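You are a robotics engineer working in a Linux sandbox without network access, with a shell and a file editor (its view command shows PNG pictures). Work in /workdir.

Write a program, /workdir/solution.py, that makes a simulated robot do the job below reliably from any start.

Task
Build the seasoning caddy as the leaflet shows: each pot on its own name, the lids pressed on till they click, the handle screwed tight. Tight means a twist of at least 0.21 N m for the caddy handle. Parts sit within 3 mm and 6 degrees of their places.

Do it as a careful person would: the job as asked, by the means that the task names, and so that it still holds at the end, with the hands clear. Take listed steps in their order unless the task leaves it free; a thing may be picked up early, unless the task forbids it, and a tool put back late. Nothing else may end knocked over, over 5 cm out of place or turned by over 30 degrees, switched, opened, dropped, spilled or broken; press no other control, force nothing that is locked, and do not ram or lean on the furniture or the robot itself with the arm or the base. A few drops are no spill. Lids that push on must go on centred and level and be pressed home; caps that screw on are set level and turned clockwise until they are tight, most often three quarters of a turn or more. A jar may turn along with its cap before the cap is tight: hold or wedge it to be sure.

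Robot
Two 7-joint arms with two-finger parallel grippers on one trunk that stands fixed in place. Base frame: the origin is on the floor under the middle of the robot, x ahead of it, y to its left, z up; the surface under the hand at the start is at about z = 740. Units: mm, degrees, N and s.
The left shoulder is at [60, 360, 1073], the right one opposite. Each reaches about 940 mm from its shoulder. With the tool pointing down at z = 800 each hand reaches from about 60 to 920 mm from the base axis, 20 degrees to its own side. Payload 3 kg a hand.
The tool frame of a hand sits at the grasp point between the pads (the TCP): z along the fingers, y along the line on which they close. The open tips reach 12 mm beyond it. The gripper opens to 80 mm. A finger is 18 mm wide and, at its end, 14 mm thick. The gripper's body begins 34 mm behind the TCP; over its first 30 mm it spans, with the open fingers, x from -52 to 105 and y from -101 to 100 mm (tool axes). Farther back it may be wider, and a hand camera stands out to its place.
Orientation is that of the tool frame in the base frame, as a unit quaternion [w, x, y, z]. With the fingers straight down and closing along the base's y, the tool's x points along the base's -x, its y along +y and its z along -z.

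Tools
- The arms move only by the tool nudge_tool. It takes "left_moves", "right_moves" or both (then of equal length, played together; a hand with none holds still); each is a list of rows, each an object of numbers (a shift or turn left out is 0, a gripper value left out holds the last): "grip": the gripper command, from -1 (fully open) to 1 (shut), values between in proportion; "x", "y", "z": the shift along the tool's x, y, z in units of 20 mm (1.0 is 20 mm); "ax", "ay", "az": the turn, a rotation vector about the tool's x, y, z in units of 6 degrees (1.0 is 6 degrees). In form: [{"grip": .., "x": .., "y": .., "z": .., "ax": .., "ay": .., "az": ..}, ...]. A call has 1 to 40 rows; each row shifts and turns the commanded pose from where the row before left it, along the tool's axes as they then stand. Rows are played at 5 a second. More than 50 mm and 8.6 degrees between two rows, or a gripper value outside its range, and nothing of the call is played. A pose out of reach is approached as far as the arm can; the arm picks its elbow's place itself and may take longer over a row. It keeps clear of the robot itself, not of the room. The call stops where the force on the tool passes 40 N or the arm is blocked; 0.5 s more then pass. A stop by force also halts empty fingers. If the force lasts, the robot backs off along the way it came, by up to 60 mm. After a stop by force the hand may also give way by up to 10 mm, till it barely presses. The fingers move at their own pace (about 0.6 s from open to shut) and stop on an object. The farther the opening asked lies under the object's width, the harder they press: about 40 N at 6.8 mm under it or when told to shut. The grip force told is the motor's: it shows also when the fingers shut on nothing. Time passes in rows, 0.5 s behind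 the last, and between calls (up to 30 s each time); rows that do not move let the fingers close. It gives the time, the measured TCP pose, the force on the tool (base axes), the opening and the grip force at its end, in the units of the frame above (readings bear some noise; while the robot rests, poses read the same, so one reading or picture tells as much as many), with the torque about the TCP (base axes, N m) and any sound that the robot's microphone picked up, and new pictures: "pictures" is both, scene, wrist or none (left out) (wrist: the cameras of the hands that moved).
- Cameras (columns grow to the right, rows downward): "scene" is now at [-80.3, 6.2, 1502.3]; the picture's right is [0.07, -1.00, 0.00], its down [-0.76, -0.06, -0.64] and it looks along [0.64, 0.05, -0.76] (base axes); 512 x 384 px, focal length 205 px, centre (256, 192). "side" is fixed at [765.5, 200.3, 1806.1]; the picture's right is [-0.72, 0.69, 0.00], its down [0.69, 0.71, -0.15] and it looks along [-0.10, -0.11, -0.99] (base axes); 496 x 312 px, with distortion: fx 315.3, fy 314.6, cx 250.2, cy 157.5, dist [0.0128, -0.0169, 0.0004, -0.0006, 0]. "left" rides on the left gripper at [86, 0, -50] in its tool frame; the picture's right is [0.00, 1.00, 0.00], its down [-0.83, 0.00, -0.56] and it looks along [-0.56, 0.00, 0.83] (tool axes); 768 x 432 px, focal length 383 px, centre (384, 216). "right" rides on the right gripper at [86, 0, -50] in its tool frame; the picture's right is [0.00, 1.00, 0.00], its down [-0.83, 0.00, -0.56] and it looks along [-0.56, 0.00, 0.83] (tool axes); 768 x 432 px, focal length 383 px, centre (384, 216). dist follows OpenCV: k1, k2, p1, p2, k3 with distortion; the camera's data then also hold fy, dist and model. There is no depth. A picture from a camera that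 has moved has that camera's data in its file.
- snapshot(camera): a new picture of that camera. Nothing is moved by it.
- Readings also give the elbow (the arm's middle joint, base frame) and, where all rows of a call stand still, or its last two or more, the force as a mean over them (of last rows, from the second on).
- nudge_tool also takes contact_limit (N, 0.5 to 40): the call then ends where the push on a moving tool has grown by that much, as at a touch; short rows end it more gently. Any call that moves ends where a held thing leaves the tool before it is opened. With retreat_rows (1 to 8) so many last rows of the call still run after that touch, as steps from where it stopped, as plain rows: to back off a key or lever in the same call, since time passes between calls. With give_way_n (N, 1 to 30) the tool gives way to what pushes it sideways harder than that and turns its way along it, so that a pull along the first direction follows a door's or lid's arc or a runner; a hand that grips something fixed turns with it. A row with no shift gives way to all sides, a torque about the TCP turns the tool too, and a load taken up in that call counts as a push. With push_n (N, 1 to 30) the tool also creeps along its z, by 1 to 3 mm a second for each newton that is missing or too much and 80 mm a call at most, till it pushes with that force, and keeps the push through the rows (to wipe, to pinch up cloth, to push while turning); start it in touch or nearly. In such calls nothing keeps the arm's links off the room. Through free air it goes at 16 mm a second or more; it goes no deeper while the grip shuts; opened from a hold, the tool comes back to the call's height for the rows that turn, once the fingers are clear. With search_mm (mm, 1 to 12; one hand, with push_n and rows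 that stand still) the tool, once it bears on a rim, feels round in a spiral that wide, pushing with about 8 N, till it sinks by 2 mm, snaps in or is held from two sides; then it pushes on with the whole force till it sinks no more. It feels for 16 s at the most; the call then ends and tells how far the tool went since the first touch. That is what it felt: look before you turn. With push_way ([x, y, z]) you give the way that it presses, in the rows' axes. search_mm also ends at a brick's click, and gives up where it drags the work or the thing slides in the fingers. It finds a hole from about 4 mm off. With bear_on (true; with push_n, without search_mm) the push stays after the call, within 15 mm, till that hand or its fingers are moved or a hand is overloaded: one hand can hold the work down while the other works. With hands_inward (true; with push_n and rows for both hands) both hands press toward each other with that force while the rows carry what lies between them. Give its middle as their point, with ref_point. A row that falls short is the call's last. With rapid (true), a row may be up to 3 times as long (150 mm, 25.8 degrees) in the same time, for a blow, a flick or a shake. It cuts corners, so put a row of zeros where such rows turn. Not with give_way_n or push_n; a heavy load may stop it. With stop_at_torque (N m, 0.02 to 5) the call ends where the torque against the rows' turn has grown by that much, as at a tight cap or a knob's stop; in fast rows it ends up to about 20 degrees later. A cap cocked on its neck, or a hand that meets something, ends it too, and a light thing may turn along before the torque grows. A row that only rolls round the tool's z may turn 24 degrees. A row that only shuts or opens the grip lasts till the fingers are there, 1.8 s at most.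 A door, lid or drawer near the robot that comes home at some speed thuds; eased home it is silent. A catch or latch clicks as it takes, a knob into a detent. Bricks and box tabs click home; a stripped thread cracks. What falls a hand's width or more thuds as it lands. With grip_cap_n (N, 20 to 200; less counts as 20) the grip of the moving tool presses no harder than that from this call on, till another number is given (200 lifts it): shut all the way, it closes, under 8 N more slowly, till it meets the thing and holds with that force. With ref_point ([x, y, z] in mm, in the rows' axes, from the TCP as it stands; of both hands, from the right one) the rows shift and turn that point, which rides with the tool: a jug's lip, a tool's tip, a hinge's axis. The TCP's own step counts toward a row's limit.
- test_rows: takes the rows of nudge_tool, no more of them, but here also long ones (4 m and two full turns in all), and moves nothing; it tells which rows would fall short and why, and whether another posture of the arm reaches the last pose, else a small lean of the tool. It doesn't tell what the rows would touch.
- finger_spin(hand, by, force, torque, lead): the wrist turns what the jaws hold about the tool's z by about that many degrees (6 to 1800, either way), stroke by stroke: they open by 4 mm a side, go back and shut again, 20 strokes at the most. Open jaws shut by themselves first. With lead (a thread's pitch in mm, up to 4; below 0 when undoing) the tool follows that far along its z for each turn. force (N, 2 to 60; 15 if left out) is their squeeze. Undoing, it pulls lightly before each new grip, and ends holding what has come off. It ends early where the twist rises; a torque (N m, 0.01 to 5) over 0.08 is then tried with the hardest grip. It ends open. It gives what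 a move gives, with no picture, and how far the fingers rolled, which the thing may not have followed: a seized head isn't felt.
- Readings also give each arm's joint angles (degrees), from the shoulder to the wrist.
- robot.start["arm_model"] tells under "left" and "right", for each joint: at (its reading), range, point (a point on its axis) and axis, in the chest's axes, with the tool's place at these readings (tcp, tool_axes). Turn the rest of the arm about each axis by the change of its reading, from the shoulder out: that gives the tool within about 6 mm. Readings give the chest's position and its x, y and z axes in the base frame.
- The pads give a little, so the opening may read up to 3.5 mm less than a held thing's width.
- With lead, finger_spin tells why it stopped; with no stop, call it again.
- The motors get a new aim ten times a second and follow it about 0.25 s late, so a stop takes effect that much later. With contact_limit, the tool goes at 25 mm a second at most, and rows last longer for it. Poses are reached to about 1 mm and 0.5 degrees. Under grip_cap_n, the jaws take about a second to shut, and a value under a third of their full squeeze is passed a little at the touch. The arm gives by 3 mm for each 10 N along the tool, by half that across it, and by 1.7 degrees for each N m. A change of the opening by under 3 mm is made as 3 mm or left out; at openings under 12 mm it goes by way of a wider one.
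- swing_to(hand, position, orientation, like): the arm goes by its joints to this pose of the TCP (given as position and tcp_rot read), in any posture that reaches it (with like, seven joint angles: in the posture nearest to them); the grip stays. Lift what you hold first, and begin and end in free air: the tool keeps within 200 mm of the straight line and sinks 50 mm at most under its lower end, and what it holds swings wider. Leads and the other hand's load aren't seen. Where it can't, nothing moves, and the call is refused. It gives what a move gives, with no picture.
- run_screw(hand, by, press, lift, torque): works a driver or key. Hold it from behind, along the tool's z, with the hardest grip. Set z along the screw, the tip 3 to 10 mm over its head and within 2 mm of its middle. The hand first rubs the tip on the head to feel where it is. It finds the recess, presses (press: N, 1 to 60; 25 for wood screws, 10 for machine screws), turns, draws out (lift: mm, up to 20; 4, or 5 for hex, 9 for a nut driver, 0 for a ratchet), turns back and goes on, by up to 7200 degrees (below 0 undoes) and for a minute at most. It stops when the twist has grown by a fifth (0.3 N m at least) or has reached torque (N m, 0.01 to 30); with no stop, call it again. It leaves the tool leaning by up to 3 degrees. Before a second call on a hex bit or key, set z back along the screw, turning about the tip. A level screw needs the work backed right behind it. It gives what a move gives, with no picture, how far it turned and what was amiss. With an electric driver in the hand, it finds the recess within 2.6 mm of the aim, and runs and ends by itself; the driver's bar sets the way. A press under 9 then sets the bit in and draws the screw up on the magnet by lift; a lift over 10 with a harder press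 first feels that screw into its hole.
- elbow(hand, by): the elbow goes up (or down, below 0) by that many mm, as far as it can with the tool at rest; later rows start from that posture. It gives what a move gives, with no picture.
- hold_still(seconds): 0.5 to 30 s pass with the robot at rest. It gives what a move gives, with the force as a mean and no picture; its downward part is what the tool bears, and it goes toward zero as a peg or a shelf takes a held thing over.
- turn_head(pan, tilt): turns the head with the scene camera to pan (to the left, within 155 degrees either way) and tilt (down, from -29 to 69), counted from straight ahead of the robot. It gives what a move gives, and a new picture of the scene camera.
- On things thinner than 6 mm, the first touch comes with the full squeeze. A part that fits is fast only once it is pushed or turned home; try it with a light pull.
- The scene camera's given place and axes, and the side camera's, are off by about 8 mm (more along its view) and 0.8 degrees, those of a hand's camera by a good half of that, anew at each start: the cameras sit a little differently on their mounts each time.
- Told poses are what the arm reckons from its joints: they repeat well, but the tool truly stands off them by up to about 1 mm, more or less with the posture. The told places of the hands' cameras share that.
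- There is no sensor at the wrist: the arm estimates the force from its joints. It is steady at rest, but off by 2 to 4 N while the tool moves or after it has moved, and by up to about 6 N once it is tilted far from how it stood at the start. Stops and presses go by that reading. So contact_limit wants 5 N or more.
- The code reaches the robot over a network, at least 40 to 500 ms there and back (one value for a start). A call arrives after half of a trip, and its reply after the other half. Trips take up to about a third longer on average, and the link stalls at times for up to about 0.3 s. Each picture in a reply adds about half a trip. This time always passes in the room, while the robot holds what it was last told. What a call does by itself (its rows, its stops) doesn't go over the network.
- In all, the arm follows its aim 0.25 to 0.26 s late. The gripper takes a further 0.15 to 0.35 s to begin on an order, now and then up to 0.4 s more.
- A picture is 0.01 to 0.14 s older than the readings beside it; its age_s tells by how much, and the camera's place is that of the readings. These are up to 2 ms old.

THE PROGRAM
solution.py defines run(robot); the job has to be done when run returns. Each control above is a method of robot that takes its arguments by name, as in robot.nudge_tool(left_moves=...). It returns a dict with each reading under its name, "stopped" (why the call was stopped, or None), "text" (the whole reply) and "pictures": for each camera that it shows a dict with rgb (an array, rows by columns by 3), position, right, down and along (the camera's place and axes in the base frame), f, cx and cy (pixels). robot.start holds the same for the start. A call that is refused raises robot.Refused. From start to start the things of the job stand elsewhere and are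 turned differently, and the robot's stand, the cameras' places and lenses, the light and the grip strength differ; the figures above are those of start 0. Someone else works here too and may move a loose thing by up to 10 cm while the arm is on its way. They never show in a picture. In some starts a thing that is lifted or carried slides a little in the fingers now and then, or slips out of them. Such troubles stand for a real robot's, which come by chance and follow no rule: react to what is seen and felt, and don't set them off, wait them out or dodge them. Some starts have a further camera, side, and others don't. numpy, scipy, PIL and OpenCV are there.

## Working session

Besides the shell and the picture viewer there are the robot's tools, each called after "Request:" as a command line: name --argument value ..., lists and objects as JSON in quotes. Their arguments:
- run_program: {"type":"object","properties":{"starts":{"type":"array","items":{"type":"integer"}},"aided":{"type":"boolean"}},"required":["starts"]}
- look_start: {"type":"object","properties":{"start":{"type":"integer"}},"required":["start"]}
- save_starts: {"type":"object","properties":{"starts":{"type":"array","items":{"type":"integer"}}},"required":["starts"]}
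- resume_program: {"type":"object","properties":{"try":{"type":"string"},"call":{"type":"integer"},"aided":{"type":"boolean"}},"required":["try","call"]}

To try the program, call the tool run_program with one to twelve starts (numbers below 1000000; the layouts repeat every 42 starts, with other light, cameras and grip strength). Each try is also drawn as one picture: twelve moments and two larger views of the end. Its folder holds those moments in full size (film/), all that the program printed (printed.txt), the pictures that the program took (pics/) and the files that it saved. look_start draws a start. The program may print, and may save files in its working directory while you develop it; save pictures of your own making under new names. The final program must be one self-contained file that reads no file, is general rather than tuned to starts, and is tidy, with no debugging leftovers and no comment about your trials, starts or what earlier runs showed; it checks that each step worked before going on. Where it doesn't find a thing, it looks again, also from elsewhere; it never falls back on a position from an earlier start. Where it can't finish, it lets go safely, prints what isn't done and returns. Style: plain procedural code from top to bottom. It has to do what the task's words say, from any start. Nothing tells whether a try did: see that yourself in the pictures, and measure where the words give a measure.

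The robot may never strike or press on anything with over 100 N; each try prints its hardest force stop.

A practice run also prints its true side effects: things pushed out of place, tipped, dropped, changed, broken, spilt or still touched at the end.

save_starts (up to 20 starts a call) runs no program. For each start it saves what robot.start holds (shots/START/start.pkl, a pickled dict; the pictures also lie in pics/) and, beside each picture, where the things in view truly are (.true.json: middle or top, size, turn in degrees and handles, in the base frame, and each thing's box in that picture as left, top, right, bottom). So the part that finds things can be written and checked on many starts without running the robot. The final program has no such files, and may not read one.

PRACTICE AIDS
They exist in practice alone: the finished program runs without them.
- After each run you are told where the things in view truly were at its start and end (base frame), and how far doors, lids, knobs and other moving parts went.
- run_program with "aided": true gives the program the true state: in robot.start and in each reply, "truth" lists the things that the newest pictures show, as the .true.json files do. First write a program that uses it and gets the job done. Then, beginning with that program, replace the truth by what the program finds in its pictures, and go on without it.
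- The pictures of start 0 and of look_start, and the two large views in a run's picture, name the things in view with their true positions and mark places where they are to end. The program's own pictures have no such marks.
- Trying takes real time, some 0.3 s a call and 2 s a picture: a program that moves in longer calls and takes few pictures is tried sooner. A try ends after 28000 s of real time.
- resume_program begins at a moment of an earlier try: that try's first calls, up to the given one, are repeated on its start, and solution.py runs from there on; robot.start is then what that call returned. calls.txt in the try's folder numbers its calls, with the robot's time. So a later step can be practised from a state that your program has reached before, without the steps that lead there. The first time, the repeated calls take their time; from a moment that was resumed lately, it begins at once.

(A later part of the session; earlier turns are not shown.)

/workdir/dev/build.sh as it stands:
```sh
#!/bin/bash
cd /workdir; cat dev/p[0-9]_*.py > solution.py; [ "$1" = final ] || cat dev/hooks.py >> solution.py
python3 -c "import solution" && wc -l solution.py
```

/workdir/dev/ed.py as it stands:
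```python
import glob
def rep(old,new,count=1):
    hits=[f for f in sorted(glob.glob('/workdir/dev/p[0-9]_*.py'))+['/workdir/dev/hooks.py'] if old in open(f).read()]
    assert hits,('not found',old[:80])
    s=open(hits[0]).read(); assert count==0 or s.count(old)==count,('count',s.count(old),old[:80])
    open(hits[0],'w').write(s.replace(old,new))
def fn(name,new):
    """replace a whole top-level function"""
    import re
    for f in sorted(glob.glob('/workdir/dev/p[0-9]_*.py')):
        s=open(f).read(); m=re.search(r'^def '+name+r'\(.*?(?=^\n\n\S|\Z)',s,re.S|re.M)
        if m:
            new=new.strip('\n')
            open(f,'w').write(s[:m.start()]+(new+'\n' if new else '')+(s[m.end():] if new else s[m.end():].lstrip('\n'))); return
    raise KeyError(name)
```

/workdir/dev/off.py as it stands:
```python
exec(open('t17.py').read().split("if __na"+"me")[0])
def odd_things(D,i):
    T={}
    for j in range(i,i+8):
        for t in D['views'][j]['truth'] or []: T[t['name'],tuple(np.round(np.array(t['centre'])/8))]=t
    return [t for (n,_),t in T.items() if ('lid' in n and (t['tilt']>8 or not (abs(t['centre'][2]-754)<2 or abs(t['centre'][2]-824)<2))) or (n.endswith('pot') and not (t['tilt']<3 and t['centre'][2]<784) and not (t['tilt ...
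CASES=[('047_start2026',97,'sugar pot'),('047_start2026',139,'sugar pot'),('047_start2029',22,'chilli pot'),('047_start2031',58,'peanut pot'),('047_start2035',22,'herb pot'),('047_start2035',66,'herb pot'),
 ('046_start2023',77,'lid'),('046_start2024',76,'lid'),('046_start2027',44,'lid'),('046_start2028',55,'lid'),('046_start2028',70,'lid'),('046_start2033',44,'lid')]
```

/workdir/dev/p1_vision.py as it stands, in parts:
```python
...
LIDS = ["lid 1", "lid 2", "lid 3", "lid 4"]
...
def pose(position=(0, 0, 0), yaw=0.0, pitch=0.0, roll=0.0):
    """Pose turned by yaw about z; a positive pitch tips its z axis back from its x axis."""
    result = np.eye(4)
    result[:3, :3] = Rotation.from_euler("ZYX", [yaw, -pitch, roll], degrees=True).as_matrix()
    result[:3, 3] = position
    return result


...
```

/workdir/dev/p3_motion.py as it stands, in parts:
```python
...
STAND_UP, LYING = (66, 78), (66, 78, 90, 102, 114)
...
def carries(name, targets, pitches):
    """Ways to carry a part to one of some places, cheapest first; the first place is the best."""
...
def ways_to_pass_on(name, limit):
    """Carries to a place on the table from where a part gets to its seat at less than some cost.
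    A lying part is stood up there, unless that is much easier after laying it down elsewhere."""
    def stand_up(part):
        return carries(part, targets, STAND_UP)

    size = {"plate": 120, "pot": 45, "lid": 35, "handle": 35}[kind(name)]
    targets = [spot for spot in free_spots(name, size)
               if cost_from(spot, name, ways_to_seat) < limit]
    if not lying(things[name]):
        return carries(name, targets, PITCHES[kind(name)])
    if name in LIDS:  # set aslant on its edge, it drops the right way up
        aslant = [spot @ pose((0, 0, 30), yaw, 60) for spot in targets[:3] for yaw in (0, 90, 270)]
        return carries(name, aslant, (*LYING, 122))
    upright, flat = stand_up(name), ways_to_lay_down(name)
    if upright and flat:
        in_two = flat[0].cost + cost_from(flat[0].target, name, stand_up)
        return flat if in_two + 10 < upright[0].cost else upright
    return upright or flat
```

```bash
cd /workdir/dev; python3 - <<'EOF'
from ed import *
rep("(*LYING, 122))","(*LYING, 122, 131))")
EOF
./build.sh; python3 t37.py | head -8
```

```text
1776 solution.py
[0, 18, 33, 48, 63] 76
['left wall', 'right wall', 'leaflet', 'base', 'plate', 'herb pot', 'peanut pot', 'chilli pot', 'sugar pot', 'lid 1', 'lid 2', 'lid 3', 'handle']
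True lying lid
050_start2042 63 lid 4 [ 443.3  -198.61  753.7 ] 178 0 10s
left 114 [] 
   [inf, inf, inf, inf, inf, inf, inf, inf, inf, inf, inf, inf, inf, inf, inf, inf, inf, inf, inf, inf, inf, inf, inf, inf] [-20, -20, -20]
left 122 [] 
   [inf, inf, inf, inf, inf, inf, inf, inf, inf, inf, inf, inf, inf, inf, inf, inf, inf, inf, inf, inf, inf, inf, inf, inf] [-9, -9, -9]
```

```bash
cd /workdir/dev; python3 - <<'EOF'
from ed import *
rep('''    if name in LIDS:  # set aslant on its edge, it drops the right way up
        aslant = [spot @ pose((0, 0, 30), yaw, 60) for spot in targets[:3] for yaw in (0, 90, 270)]
        return carries(name, aslant, (*LYING, 122, 131))
''','''    if name in LIDS:  # set on its edge, it drops the right way up; else it goes on its back first
        return set_aslant(60) or set_aslant(137)
''')
rep('''        return carries(part, targets, STAND_UP)

''','''        return carries(part, targets, STAND_UP)

    def set_aslant(slope):
        return carries(name, [spot @ pose((0, 0, 30), yaw, slope) for spot in targets[:3]
                              for yaw in (0, 90, 270)], (*LYING, 122, 135))

''')
EOF
./build.sh; python3 t37.py | head -8; awk 'length>100' p[1-4]_*.py; cat hooks.py; cat x11.py
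```

```text
1779 solution.py
[0, 18, 33, 48, 63] 76
['left wall', 'right wall', 'leaflet', 'base', 'plate', 'herb pot', 'peanut pot', 'chilli pot', 'sugar pot', 'lid 1', 'lid 2', 'lid 3', 'handle']
True lying lid
050_start2042 63 lid 4 [ 443.3  -198.61  753.7 ] 178 30 12s
    66 right False 135 [540. 140. 770.] 90 leans 43 2
left 114 [] 
   [inf, inf, inf, inf, inf, inf, inf, inf, inf, inf, inf, inf, inf, inf, inf, inf, inf, inf, inf, inf, inf, inf, inf, inf] [-20, -20, -20]
left 122 [] 


# ================================================================ debugging hooks
import pickle as _pk, time as _tm, traceback as _tb
np.set_printoptions(precision=1, suppress=True, linewidth=220)
_LOG = []; _depth = [0]; _T = {}
_OUT = []
def _p(*a): _OUT.append(' '.join(map(str, [f"{link['readings'].get('time_s', 0):6.0f}", ' ' * _depth[0], *a])))
def _p0(*a): print(f"{link['readings'].get('time_s', 0):6.0f}", ' ' * _depth[0], *a)
def _fmt(a):
    if isinstance(a, np.ndarray) and a.shape == (4, 4): return f"<{a[:3,3]} y{heading(a[:2,0]):.1f} t{tilt(a):.1f}>"
    if isinstance(a, (tuple, list)): return '(' + ' '.join(_fmt(x) for x in a[:7]) + ')'
    if isinstance(a, dict): return '{}'
    if isinstance(a, (float, np.floating)): return f'{a:.2f}'
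    return str(a)
def _wrap(n, enter=True):
    f = globals()[n]
    def g(*a, **k):
        if enter: _p('>', n, *map(_fmt, a))
        _depth[0] += 1
        try: r = f(*a, **k)
        finally: _depth[0] -= 1
        _p('<', n, *([] if enter else map(_fmt, a[:1])), '=', _fmt(r)); return r
    globals()[n] = g
for _n in 'survey find_lost_part fit_part pick insert set_down press_home screw_tight pass_on'.split():
    if _n in globals(): _wrap(_n)
for _n in 'calibrate lower tick_off locate feel_twist feel_top swing find_base find_plate find_fallen_plate find_standing_pot find_in_seat find_lid find_lying_handle find_standing_handle find_leaflet find_caddy find_lying_pot find_fallen'.split():
    if _n in globals(): _wrap(_n, False)
def _truth(name, near):
    k = {'plate': 'well plate'}.get(name, 'lid' if 'lid' in name else name.split()[0])
    c = [t for t in _T.get('now') or [] if k in t['name']]
    return min(c, key=lambda t: np.linalg.norm(np.array(t['centre']) - near)) if c else None
_measure = measure
def measure(name, guess, views, scene, spread, *a, **k):
    T, q = _measure(name, guess, views, scene, spread, *a, **k)
    c = transform(T, np.array([0, 0, {'base': 26, 'plate': 1.5, 'pot': 35, 'lid': 14, 'handle': 58.5}[kind(name)]]))
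    t = _truth(name, c); h = views[0]['hand']; held = arms[h]['held'] and arms[h]['held'][0] == name
    _p('measure', 'HELD' if held else '', name, f"#{views[0]['id']} q{q:.2f} step", step_between(guess, T), 'at', c, f'tilt {tilt(T):.1f}',
       *(['truth-est', t['centre'] - c, 'tilt', t['tilt']] if t else []))
    _LOG.append(dict(type='measure', name=name, guess=guess, views=[v['id'] for v in views], scene=dict(scene), spread=spread, args=a, kw=k, T=T, q=q, held=bool(held), truth=t, corr=arms[h]['correction']))
    return T, q
_VIEWS = []
def look(hand):
    r = link['robot'].snapshot(camera=hand); p = r['pictures'][hand]; _T['now'] = r.get('truth')
    v = make_view(hand, p, tool(hand), reading(hand, 'finger_gap')); v['id'] = len(_VIEWS)
    _VIEWS.append(dict(hand=hand, picture={k: (cv2.imencode('.jpg', x, [1, 97, cv2.IMWRITE_JPEG_SAMPLING_FACTOR, cv2.IMWRITE_JPEG_SAMPLING_FACTOR_444])[1] if k == 'rgb' else x) for k, x in p.items()}, tool=v['tool'], gap=v['gap'], truth=r.get('truth'), table=arms[hand]['table colour'], things=dict(things), done=set(done), held=arms[hand]['held'] and tuple(arms[hand]['held']), corr=arms[hand]['correction']))
    if arms[hand]['held']:
        n, H, *_ = arms[hand]['held']; c = transform(v['tool'] @ H, np.array([0, 0, {'plate': 1.5, 'pot': 35, 'lid': 14, 'handle': 58.5}[kind(n)]])); t = _truth(n, c)
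        if t: _p('inhand truth-model (tool axes)', v['tool'][:3, :3].T @ (t['centre'] - c), 'tilt', t['tilt'])
    return v
_command = command; _N = [0]
def command(control, **a):
    r = _command(control, **a); h = 'left' if 'left_moves' in a else 'right'
    rows = a.get(h + '_moves', [{}])
    h = a.get('hand', h)
    if 'right wall' in things:
        gap = r['right_elbow'][1] - things['right wall'][1, 3] - 100
        if gap < _T.get('elbow', 1e9): _T['elbow'] = gap
        if gap < 150 and h == 'right': _p('ELBOW', round(gap), control, r['right_elbow'], r['right_position'], r['right_joint angles'])
    if r['stopped']: r2 = r['stopped']; r2 = 'touch' if 'changed by as much' in r2 else r2
    if r['stopped'] and r2 != 'touch' and 'torque' not in r2: _T.setdefault('odd', []).append(f"{r['time_s']:.0f} " + (f"slip {arms[h]['held'] and arms[h]['held'][0]} {np.round(r[h + '_position'])}" if 'left the tool' in r2 else r2[15:90]))
    extra = {k: v for k, v in r.items() if not k.startswith(('stops so', 'hardest', 'left_', 'right_', 'time', 'chest', 'head ', 'left joints', 'right joints', 'text', 'pictures', 'truth', 'stopped'))}
    if 'heard' in r and 'thud' in str(r['heard']): _T.setdefault('odd', []).append(f"{r['time_s']:.0f} thud")
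    if r['stopped'] or extra or 'grip' in rows[0] or len(a) > 1 or abs(r[h + '_contact_force'][2]) > 6:
        _p('  .', h[0], len(rows), rows[0].get('grip', ''), {k: v for k, v in a.items() if 'moves' not in k and k not in ('position', 'orientation', 'like')} or '', np.array(r[h + '_position']), 'F', r[h + '_contact_force'], 'M', r[h + '_moment'][2], 'gap', r[h + '_finger_gap'], r[h + '_finger_force'], (r['stopped'] and r2 or '')[:110], extra or '')
    return r
def _note(n):
    f = globals()[n]
    def g(*a):
        r = f(*a); _T.setdefault('tw', []).append(f'{n[5:]} {r:.2f}'); return r
    globals()[n] = g
_note('feel_twist'); _note('feel_top')
_run = run
def run(robot):
    t = _tm.process_time()
    try: _run(robot)
    except Exception: print(_tb.format_exc())
    open('trace.txt', 'w').write('\n'.join(_OUT) + '\n')
    _pk.dump(dict(log=_LOG, views=_VIEWS), open('dbg.pkl', 'wb'))
    print('cpu', round(_tm.process_time() - t), 'views', len(_VIEWS), 'time', link['readings']['time_s'], 'done', len(done), 'elbow', round(_T.get('elbow', 0)), 'surveys', seen.get('count'), *_T.get('odd', [])[:5], *_T.get('tw', []))

# ---- practice only: deliberate drops over the caddy
_rng = np.random.default_rng()
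_DROP = set(_rng.permutation(POTS)[:2].tolist() + _rng.permutation(LIDS)[:2].tolist())
_take_aim = take_aim
def take_aim(hand, name, spin):
    if name in _DROP:
        _DROP.discard(name)
        over = shifted(tool_for(hand, seat(name), spin), z=ENTRY[kind(name)][0])
        src = arms[hand]['aim'][:2, 3]; line = unit(src - over[:2, 3]); best = []
        for d in np.arange(8, min(200, np.linalg.norm(src - over[:2, 3])), 4):
            p = over[:2, 3] + line * d
            if abs(transform(np.linalg.inv(things['base']), np.r_[p, 0]))[:2].max() < 100: best.append(d)
        d = _rng.choice(best)
        travel(hand, shifted(over, *(line * d), 5)); set_fingers(hand, min(80, arms[hand]['held'].width + 25))
        command('hold_still', seconds=2)
        _T.setdefault('tw', []).append(f"DROP {name[:5]}"); _p('DROP', name, d)
        return None
    return _take_aim(hand, name, spin)
STEPS.pop()
def work_on(name, step, _w=work_on):
    if seen['count'] < 14: _w(name, step)
```

Request:
run_program --starts '[2046,2047,2048,2049,2050,2051,2052,2053]' --aided true

```text
start 2046: the program ran to its end; ended at 1250 s after 751 calls; force stops 0; side effects: none; picture: runs/051_start2046/film.png
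truly, at the start (base frame, mm): caddy base middle [748.0, -36.0, 766.0], turned 85.0 degrees; caddy well plate middle [763.0, -270.0, 755.0], turned -86.0 degrees; chilli seasoning pot middle [643.0, 318.0, 775.0], turned 26.0 degrees; sugar seasoning pot middle [892.0, -9.0, 775.0], turned -64.0 degrees; peanut seasoning pot middle [840.0, 182.0, 775.0], turned -15.0 degrees; herb seasoning pot middle [738.0, 356.0, 775.0], turned 131.0 degrees; seasoning pot lid middle [519.0, 84.0, 754.0], turned -103.0 degrees; seasoning pot lid middle [849.0, 388.0, 754.0], turned 137.0 degrees; seasoning pot lid middle [580.0, -121.0, 754.0], turned -71.0 degrees; seasoning pot lid middle [553.0, -300.0, 754.0], turned 71.0 degrees; caddy handle middle [759.0, -491.0, 754.0], turned -75.0 degrees; wooden plate rest middle [763.0, -270.0, 747.0], turned -86.0 degrees; wooden peg stand middle [720.0, -405.0, 751.0], turned -90.0 degrees
truly, at the end (base frame, mm): caddy base middle [750.0, -38.0, 766.0], turned 85.0 degrees; caddy well plate middle [750.0, -38.0, 777.0], turned -95.0 degrees; chilli seasoning pot middle [789.0, -84.0, 782.0], turned 9.0 degrees; sugar seasoning pot middle [796.0, -1.0, 782.0], turned 60.0 degrees; peanut seasoning pot middle [705.0, -75.0, 782.0], turned -37.0 degrees; herb seasoning pot middle [713.0, 7.0, 782.0], turned 103.0 degrees; seasoning pot lid middle [789.0, -84.0, 824.0], turned -126.0 degrees; seasoning pot lid middle [796.0, -1.0, 824.0], turned 109.0 degrees; seasoning pot lid middle [713.0, 7.0, 824.0], turned -56.0 degrees; seasoning pot lid middle [705.0, -75.0, 824.0], turned 87.0 degrees; caddy handle middle [750.0, -38.0, 837.0], turned -23.0 degrees
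The caddy is built.
cpu 193 views 102 time 1250.3 done 10 elbow 238 surveys 5 118 slip sugar pot [694. 181. 894.] 118 thud 925 slip handle [494. 107. 785.] twist 0.29 top 897.00

start 2047: the program ran to its end; ended at 1059 s after 639 calls; force stops 0; side effects: none; picture: runs/051_start2047/film.png
truly, at the start (base frame, mm): caddy base middle [664.0, -76.0, 766.0], turned -90.0 degrees; caddy well plate middle [589.0, -283.0, 754.0], turned 104.0 degrees; chilli seasoning pot middle [769.0, 259.0, 775.0], turned 147.0 degrees; sugar seasoning pot middle [595.0, 298.0, 775.0], turned 146.0 degrees; peanut seasoning pot middle [481.0, 60.0, 775.0], turned 89.0 degrees; herb seasoning pot middle [663.0, 109.0, 775.0], turned -86.0 degrees; seasoning pot lid middle [516.0, -82.0, 754.0], turned -25.0 degrees; seasoning pot lid middle [551.0, 203.0, 754.0], turned -164.0 degrees; seasoning pot lid middle [802.0, -123.0, 754.0], turned 96.0 degrees; seasoning pot lid middle [785.0, -421.0, 754.0], turned 3.0 degrees; caddy handle middle [818.0, -239.0, 754.0], turned 1.0 degrees; wooden plate rest middle [620.0, -323.0, 747.0], turned -83.0 degrees; wooden peg stand middle [620.0, -455.0, 751.0], turned -90.0 degrees
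truly, at the end (base frame, mm): caddy base middle [665.0, -77.0, 766.0], turned -90.0 degrees; caddy well plate middle [665.0, -77.0, 777.0], turned -180.0 degrees; chilli seasoning pot middle [622.0, -36.0, 782.0], turned 119.0 degrees; sugar seasoning pot middle [624.0, -120.0, 782.0], turned 113.0 degrees; peanut seasoning pot middle [708.0, -36.0, 782.0], turned 71.0 degrees; herb seasoning pot middle [708.0, -119.0, 782.0], turned -164.0 degrees; seasoning pot lid middle [622.0, -36.0, 824.0], turned -31.0 degrees; seasoning pot lid middle [708.0, -36.0, 824.0], turned 174.0 degrees; seasoning pot lid middle [624.0, -120.0, 824.0], turned -124.0 degrees; seasoning pot lid middle [708.0, -119.0, 824.0], turned 28.0 degrees; caddy handle middle [665.0, -77.0, 837.0], turned -87.0 degrees; wooden peg stand middle [620.0, -455.0, 751.0], turned -90.0 degrees; wooden plate rest middle [620.0, -324.0, 747.0], turned -83.0 degrees
The caddy is built.
cpu 159 views 77 time 1059.0 done 10 elbow 340 surveys 3 twist 0.22 twist 0.27 top 896.58

start 2048: the program ran to its end; ended at 1236 s after 738 calls; force stops 0; side effects: none; picture: runs/051_start2048/film.png
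truly, at the start (base frame, mm): caddy base middle [641.0, 35.0, 766.0], turned 77.0 degrees; caddy well plate middle [507.0, -191.0, 755.0], turned 82.0 degrees; chilli seasoning pot middle [790.0, 55.0, 775.0], turned 97.0 degrees; sugar seasoning pot middle [472.0, 189.0, 775.0], turned 178.0 degrees; peanut seasoning pot middle [747.0, 337.0, 775.0], turned 152.0 degrees; herb seasoning pot middle [643.0, 376.0, 775.0], turned 53.0 degrees; seasoning pot lid middle [456.0, 73.0, 754.0], turned -114.0 degrees; seasoning pot lid middle [660.0, 223.0, 754.0], turned -82.0 degrees; seasoning pot lid middle [762.0, -135.0, 754.0], turned 2.0 degrees; seasoning pot lid middle [696.0, -255.0, 754.0], turned -52.0 degrees; caddy handle middle [778.0, -370.0, 754.0], turned -7.0 degrees; wooden plate rest middle [570.0, -221.0, 747.0], turned -91.0 degrees; wooden peg stand middle [620.0, -355.0, 751.0], turned -90.0 degrees
truly, at the end (base frame, mm): caddy base middle [638.0, 33.0, 766.0], turned 77.0 degrees; caddy well plate middle [638.0, 33.0, 777.0], turned 77.0 degrees; chilli seasoning pot middle [670.0, -17.0, 782.0], turned 82.0 degrees; sugar seasoning pot middle [688.0, 64.0, 782.0], turned 175.0 degrees; peanut seasoning pot middle [587.0, 1.0, 782.0], turned 14.0 degrees; herb seasoning pot middle [606.0, 82.0, 782.0], turned 24.0 degrees; seasoning pot lid middle [587.0, 1.0, 824.0], turned -136.0 degrees; seasoning pot lid middle [606.0, 82.0, 824.0], turned -40.0 degrees; seasoning pot lid middle [688.0, 64.0, 824.0], turned 18.0 degrees; seasoning pot lid middle [670.0, -17.0, 824.0], turned -33.0 degrees; caddy handle middle [638.0, 33.0, 837.0], turned 59.0 degrees; wooden peg stand middle [620.0, -355.0, 751.0], turned -90.0 degrees; wooden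 plate rest middle [561.0, -212.0, 747.0], turned -87.0 degrees
The caddy is built.
cpu 206 views 117 time 1236.4 done 10 elbow 211 surveys 7 276 slip chilli pot [789.  56. 898.] 664 slip lid 1 [634. 157. 895.] 664 thud 774 slip lid 2 [457.  73. 850.] 834 slip lid 2 [451.  75. 896.] twist 0.33 top 896.27

start 2049: the program ran to its end; ended at 965 s after 586 calls; force stops 0; side effects: none; picture: runs/051_start2049/film.png
truly, at the start (base frame, mm): caddy base middle [710.0, 142.0, 766.0], turned -91.0 degrees; caddy well plate middle [556.0, -109.0, 750.0], turned 1.0 degrees; chilli seasoning pot middle [879.0, 449.0, 775.0], turned 32.0 degrees; sugar seasoning pot middle [731.0, 302.0, 775.0], turned 134.0 degrees; peanut seasoning pot middle [530.0, 231.0, 775.0], turned 109.0 degrees; herb seasoning pot middle [638.0, 334.0, 775.0], turned 57.0 degrees; seasoning pot lid middle [827.0, 293.0, 754.0], turned 99.0 degrees; seasoning pot lid middle [775.0, 398.0, 754.0], turned -35.0 degrees; seasoning pot lid middle [772.0, -3.0, 754.0], turned -7.0 degrees; seasoning pot lid middle [911.0, -160.0, 754.0], turned -88.0 degrees; caddy handle middle [789.0, -255.0, 754.0], turned -3.0 degrees; wooden plate rest middle [680.0, -120.0, 747.0], turned -90.0 degrees; wooden peg stand middle [670.0, -255.0, 751.0], turned -90.0 degrees
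truly, at the end (base frame, mm): caddy base middle [712.0, 144.0, 766.0], turned -91.0 degrees; caddy well plate middle [713.0, 144.0, 777.0], turned -1.0 degrees; chilli seasoning pot middle [673.0, 187.0, 782.0], turned 175.0 degrees; sugar seasoning pot middle [671.0, 103.0, 782.0], turned 176.0 degrees; peanut seasoning pot middle [756.0, 185.0, 782.0], turned 110.0 degrees; herb seasoning pot middle [754.0, 102.0, 782.0], turned 24.0 degrees; seasoning pot lid middle [754.0, 102.0, 824.0], turned 83.0 degrees; seasoning pot lid middle [756.0, 185.0, 824.0], turned -52.0 degrees; seasoning pot lid middle [673.0, 187.0, 824.0], turned -7.0 degrees; seasoning pot lid middle [671.0, 103.0, 824.0], turned -108.0 degrees; caddy handle middle [712.0, 144.0, 837.0], turned 68.0 degrees; wooden peg stand middle [670.0, -255.0, 751.0], turned -90.0 degrees
The caddy is built.
cpu 114 views 70 time 965.1 done 10 elbow 147 surveys 2 twist 0.43 top 896.47

start 2050: the program ran to its end; ended at 932 s after 533 calls; force stops 0; side effects: none; picture: runs/051_start2050/film.png
truly, at the start (base frame, mm): caddy base middle [723.0, 0.0, 766.0], turned -92.0 degrees; caddy well plate middle [634.0, -198.0, 755.0], turned -89.0 degrees; chilli seasoning pot middle [833.0, 258.0, 775.0], turned 116.0 degrees; sugar seasoning pot middle [535.0, 44.0, 775.0], turned -88.0 degrees; peanut seasoning pot middle [461.0, 194.0, 775.0], turned 10.0 degrees; herb seasoning pot middle [562.0, 304.0, 775.0], turned -110.0 degrees; seasoning pot lid middle [805.0, 148.0, 754.0], turned -100.0 degrees; seasoning pot lid middle [742.0, 229.0, 754.0], turned -176.0 degrees; seasoning pot lid middle [464.0, -101.0, 754.0], turned -6.0 degrees; seasoning pot lid middle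 [783.0, -162.0, 754.0], turned -130.0 degrees; caddy handle middle [746.0, -492.0, 754.0], turned -87.0 degrees; wooden plate rest middle [625.0, -261.0, 747.0], turned -98.0 degrees; wooden peg stand middle [729.0, -433.0, 751.0], turned -55.0 degrees
truly, at the end (base frame, mm): caddy base middle [722.0, -1.0, 766.0], turned -92.0 degrees; caddy well plate middle [722.0, -2.0, 777.0], turned -92.0 degrees; chilli seasoning pot middle [681.0, 41.0, 782.0], turned 97.0 degrees; sugar seasoning pot middle [679.0, -43.0, 782.0], turned -87.0 degrees; peanut seasoning pot middle [765.0, 39.0, 782.0], turned 22.0 degrees; herb seasoning pot middle [763.0, -46.0, 782.0], turned -29.0 degrees; seasoning pot lid middle [679.0, -43.0, 824.0], turned -148.0 degrees; seasoning pot lid middle [765.0, 39.0, 824.0], turned 169.0 degrees; seasoning pot lid middle [681.0, 41.0, 824.0], turned 16.0 degrees; seasoning pot lid middle [763.0, -46.0, 824.0], turned -151.0 degrees; caddy handle middle [722.0, -1.0, 837.0], turned 3.0 degrees; wooden plate rest middle [626.0, -261.0, 747.0], turned -98.0 degrees
The caddy is built.
cpu 104 views 66 time 931.9 done 10 elbow 238 surveys 2 twist 0.27 top 895.58

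start 2051: the program ran to its end; ended at 1064 s after 615 calls; force stops 0; side effects: none; picture: runs/051_start2051/film.png
truly, at the start (base frame, mm): caddy base middle [696.0, 33.0, 766.0], turned -88.0 degrees; caddy well plate middle [441.0, -142.0, 741.0], turned 114.0 degrees; chilli seasoning pot middle [514.0, 167.0, 775.0], turned 130.0 degrees; sugar seasoning pot middle [676.0, 365.0, 775.0], turned -2.0 degrees; peanut seasoning pot middle [447.0, 310.0, 775.0], turned 179.0 degrees; herb seasoning pot middle [814.0, 400.0, 775.0], turned -164.0 degrees; seasoning pot lid middle [533.0, 39.0, 754.0], turned -117.0 degrees; seasoning pot lid middle [661.0, 191.0, 754.0], turned -141.0 degrees; seasoning pot lid middle [807.0, -384.0, 754.0], turned 12.0 degrees; seasoning pot lid middle [879.0, -206.0, 754.0], turned -127.0 degrees; caddy handle middle [802.0, -233.0, 754.0], turned 3.0 degrees; wooden peg stand middle [620.0, -355.0, 751.0], turned -90.0 degrees; wooden plate rest middle [729.0, -157.0, 747.0], turned -96.0 degrees
truly, at the end (base frame, mm): caddy base middle [696.0, 33.0, 766.0], turned -88.0 degrees; caddy well plate middle [696.0, 32.0, 777.0], turned 92.0 degrees; chilli seasoning pot middle [653.0, 72.0, 782.0], turned 41.0 degrees; sugar seasoning pot middle [656.0, -11.0, 782.0], turned -19.0 degrees; peanut seasoning pot middle [736.0, 76.0, 782.0], turned 119.0 degrees; herb seasoning pot middle [740.0, -9.0, 782.0], turned 165.0 degrees; seasoning pot lid middle [656.0, -11.0, 824.0], turned -122.0 degrees; seasoning pot lid middle [736.0, 76.0, 824.0], turned -118.0 degrees; seasoning pot lid middle [740.0, -9.0, 824.0], turned 41.0 degrees; seasoning pot lid middle [653.0, 72.0, 824.0], turned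 -176.0 degrees; caddy handle middle [696.0, 33.0, 837.0], turned -60.0 degrees; wooden peg stand middle [620.0, -355.0, 751.0], turned -90.0 degrees
The caddy is built.
cpu 137 views 86 time 1063.8 done 10 elbow 243 surveys 4 578 slip lid 4 [534.  39. 886.] twist 0.40 top 896.20

start 2052: the program ran to its end; ended at 884 s after 529 calls; force stops 0; side effects: none; picture: runs/051_start2052/film.png
truly, at the start (base frame, mm): caddy base middle [531.0, 7.0, 766.0], turned -114.0 degrees; caddy well plate middle [630.0, -220.0, 755.0], turned -90.0 degrees; chilli seasoning pot middle [655.0, 377.0, 775.0], turned -68.0 degrees; sugar seasoning pot middle [875.0, 307.0, 775.0], turned -37.0 degrees; peanut seasoning pot middle [722.0, 239.0, 775.0], turned -94.0 degrees; herb seasoning pot middle [483.0, 195.0, 775.0], turned 58.0 degrees; seasoning pot lid middle [748.0, -21.0, 754.0], turned 124.0 degrees; seasoning pot lid middle [615.0, 226.0, 754.0], turned 59.0 degrees; seasoning pot lid middle [756.0, -368.0, 754.0], turned 162.0 degrees; seasoning pot lid middle [777.0, -229.0, 754.0], turned 40.0 degrees; caddy handle middle [543.0, -374.0, 754.0], turned 23.0 degrees; wooden plate rest middle [630.0, -220.0, 747.0], turned -90.0 degrees; wooden peg stand middle [620.0, -355.0, 751.0], turned -90.0 degrees
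truly, at the end (base frame, mm): caddy base middle [530.0, 7.0, 766.0], turned -114.0 degrees; caddy well plate middle [530.0, 8.0, 777.0], turned -114.0 degrees; chilli seasoning pot middle [509.0, 64.0, 782.0], turned -74.0 degrees; sugar seasoning pot middle [475.0, -12.0, 782.0], turned -166.0 degrees; peanut seasoning pot middle [586.0, 29.0, 782.0], turned -116.0 degrees; herb seasoning pot middle [552.0, -47.0, 782.0], turned 9.0 degrees; seasoning pot lid middle [509.0, 64.0, 824.0], turned 140.0 degrees; seasoning pot lid middle [475.0, -12.0, 824.0], turned 31.0 degrees; seasoning pot lid middle [552.0, -47.0, 824.0], turned -166.0 degrees; seasoning pot lid middle [586.0, 29.0, 824.0], turned 65.0 degrees; caddy handle middle [530.0, 7.0, 837.0], turned -54.0 degrees; wooden peg stand middle [620.0, -355.0, 751.0], turned -90.0 degrees; wooden plate rest middle [630.0, -220.0, 747.0], turned -90.0 degrees
The caddy is built.
cpu 95 views 66 time 884.4 done 10 elbow 245 surveys 2 twist 0.29 top 896.56

start 2053: the program ran to its end; ended at 970 s after 540 calls; force stops 0; side effects: none; picture: runs/051_start2053/film.png
truly, at the start (base frame, mm): caddy base middle [682.0, 5.0, 766.0], turned 168.0 degrees; caddy well plate middle [586.0, -218.0, 755.0], turned -91.0 degrees; chilli seasoning pot middle [723.0, 282.0, 775.0], turned 40.0 degrees; sugar seasoning pot middle [457.0, 300.0, 775.0], turned -112.0 degrees; peanut seasoning pot middle [503.0, 6.0, 775.0], turned 120.0 degrees; herb seasoning pot middle [590.0, 394.0, 775.0], turned 117.0 degrees; seasoning pot lid middle [735.0, 155.0, 754.0], turned 19.0 degrees; seasoning pot lid middle [597.0, 176.0, 754.0], turned -120.0 degrees; seasoning pot lid middle [741.0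, -170.0, 754.0], turned 89.0 degrees; seasoning pot lid middle [741.0, -248.0, 754.0], turned 109.0 degrees; caddy handle middle [751.0, -357.0, 754.0], turned 67.0 degrees; wooden plate rest middle [586.0, -218.0, 747.0], turned -91.0 degrees; wooden peg stand middle [666.0, -381.0, 751.0], turned -86.0 degrees; caddy leaflet middle [950.0, 12.0, 873.0], turned -90.0 degrees
truly, at the end (base frame, mm): caddy base middle [683.0, 5.0, 766.0], turned 168.0 degrees; caddy well plate middle [683.0, 5.0, 777.0], turned -102.0 degrees; chilli seasoning pot middle [734.0, 37.0, 782.0], turned 21.0 degrees; sugar seasoning pot middle [652.0, 56.0, 782.0], turned -129.0 degrees; peanut seasoning pot middle [716.0, -45.0, 782.0], turned 151.0 degrees; herb seasoning pot middle [634.0, -26.0, 782.0], turned 139.0 degrees; seasoning pot lid middle [734.0, 37.0, 824.0], turned 70.0 degrees; seasoning pot lid middle [634.0, -26.0, 824.0], turned -149.0 degrees; seasoning pot lid middle [652.0, 56.0, 824.0], turned 139.0 degrees; seasoning pot lid middle [716.0, -45.0, 824.0], turned 124.0 degrees; caddy handle middle [683.0, 5.0, 837.0], turned 32.0 degrees; wooden plate rest middle [588.0, -217.0, 747.0], turned -91.0 degrees; wooden peg stand middle [666.0, -381.0, 751.0], turned -86.0 degrees
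The caddy is built.
cpu 108 views 66 time 969.9 done 10 elbow 237 surveys 2 twist 0.56 top 895.60
```

```bash
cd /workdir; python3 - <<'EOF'
from PIL import Image
print(Image.open('/workdir/runs/051_start2046/film.png').size)
EOF
```

```text
(1280, 1000)
```

View /workdir/runs/051_start2046/film.png

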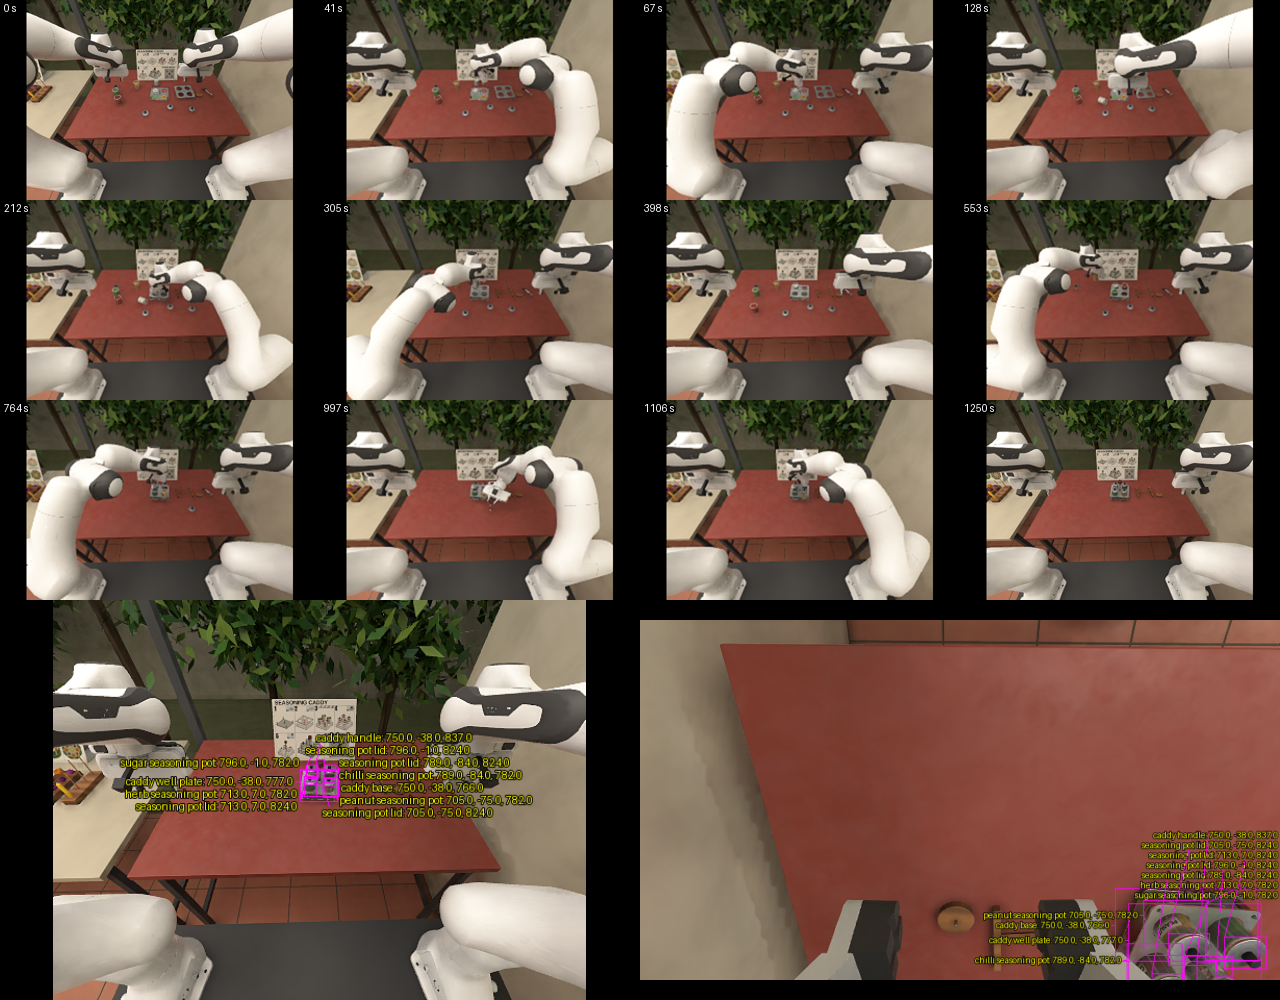

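```bash
cd /workdir; dev/build.sh final; cp solution.py dev/final_v2.py; awk 'length>100' solution.py | wc -l; python3 -m pyflakes solution.py 2>&1 | head; grep -n -i "truth\|debug\|open(\|pickle\|trial" solution.py
```

```text
1699 solution.py
0
python3.13: No module named pyflakes
```

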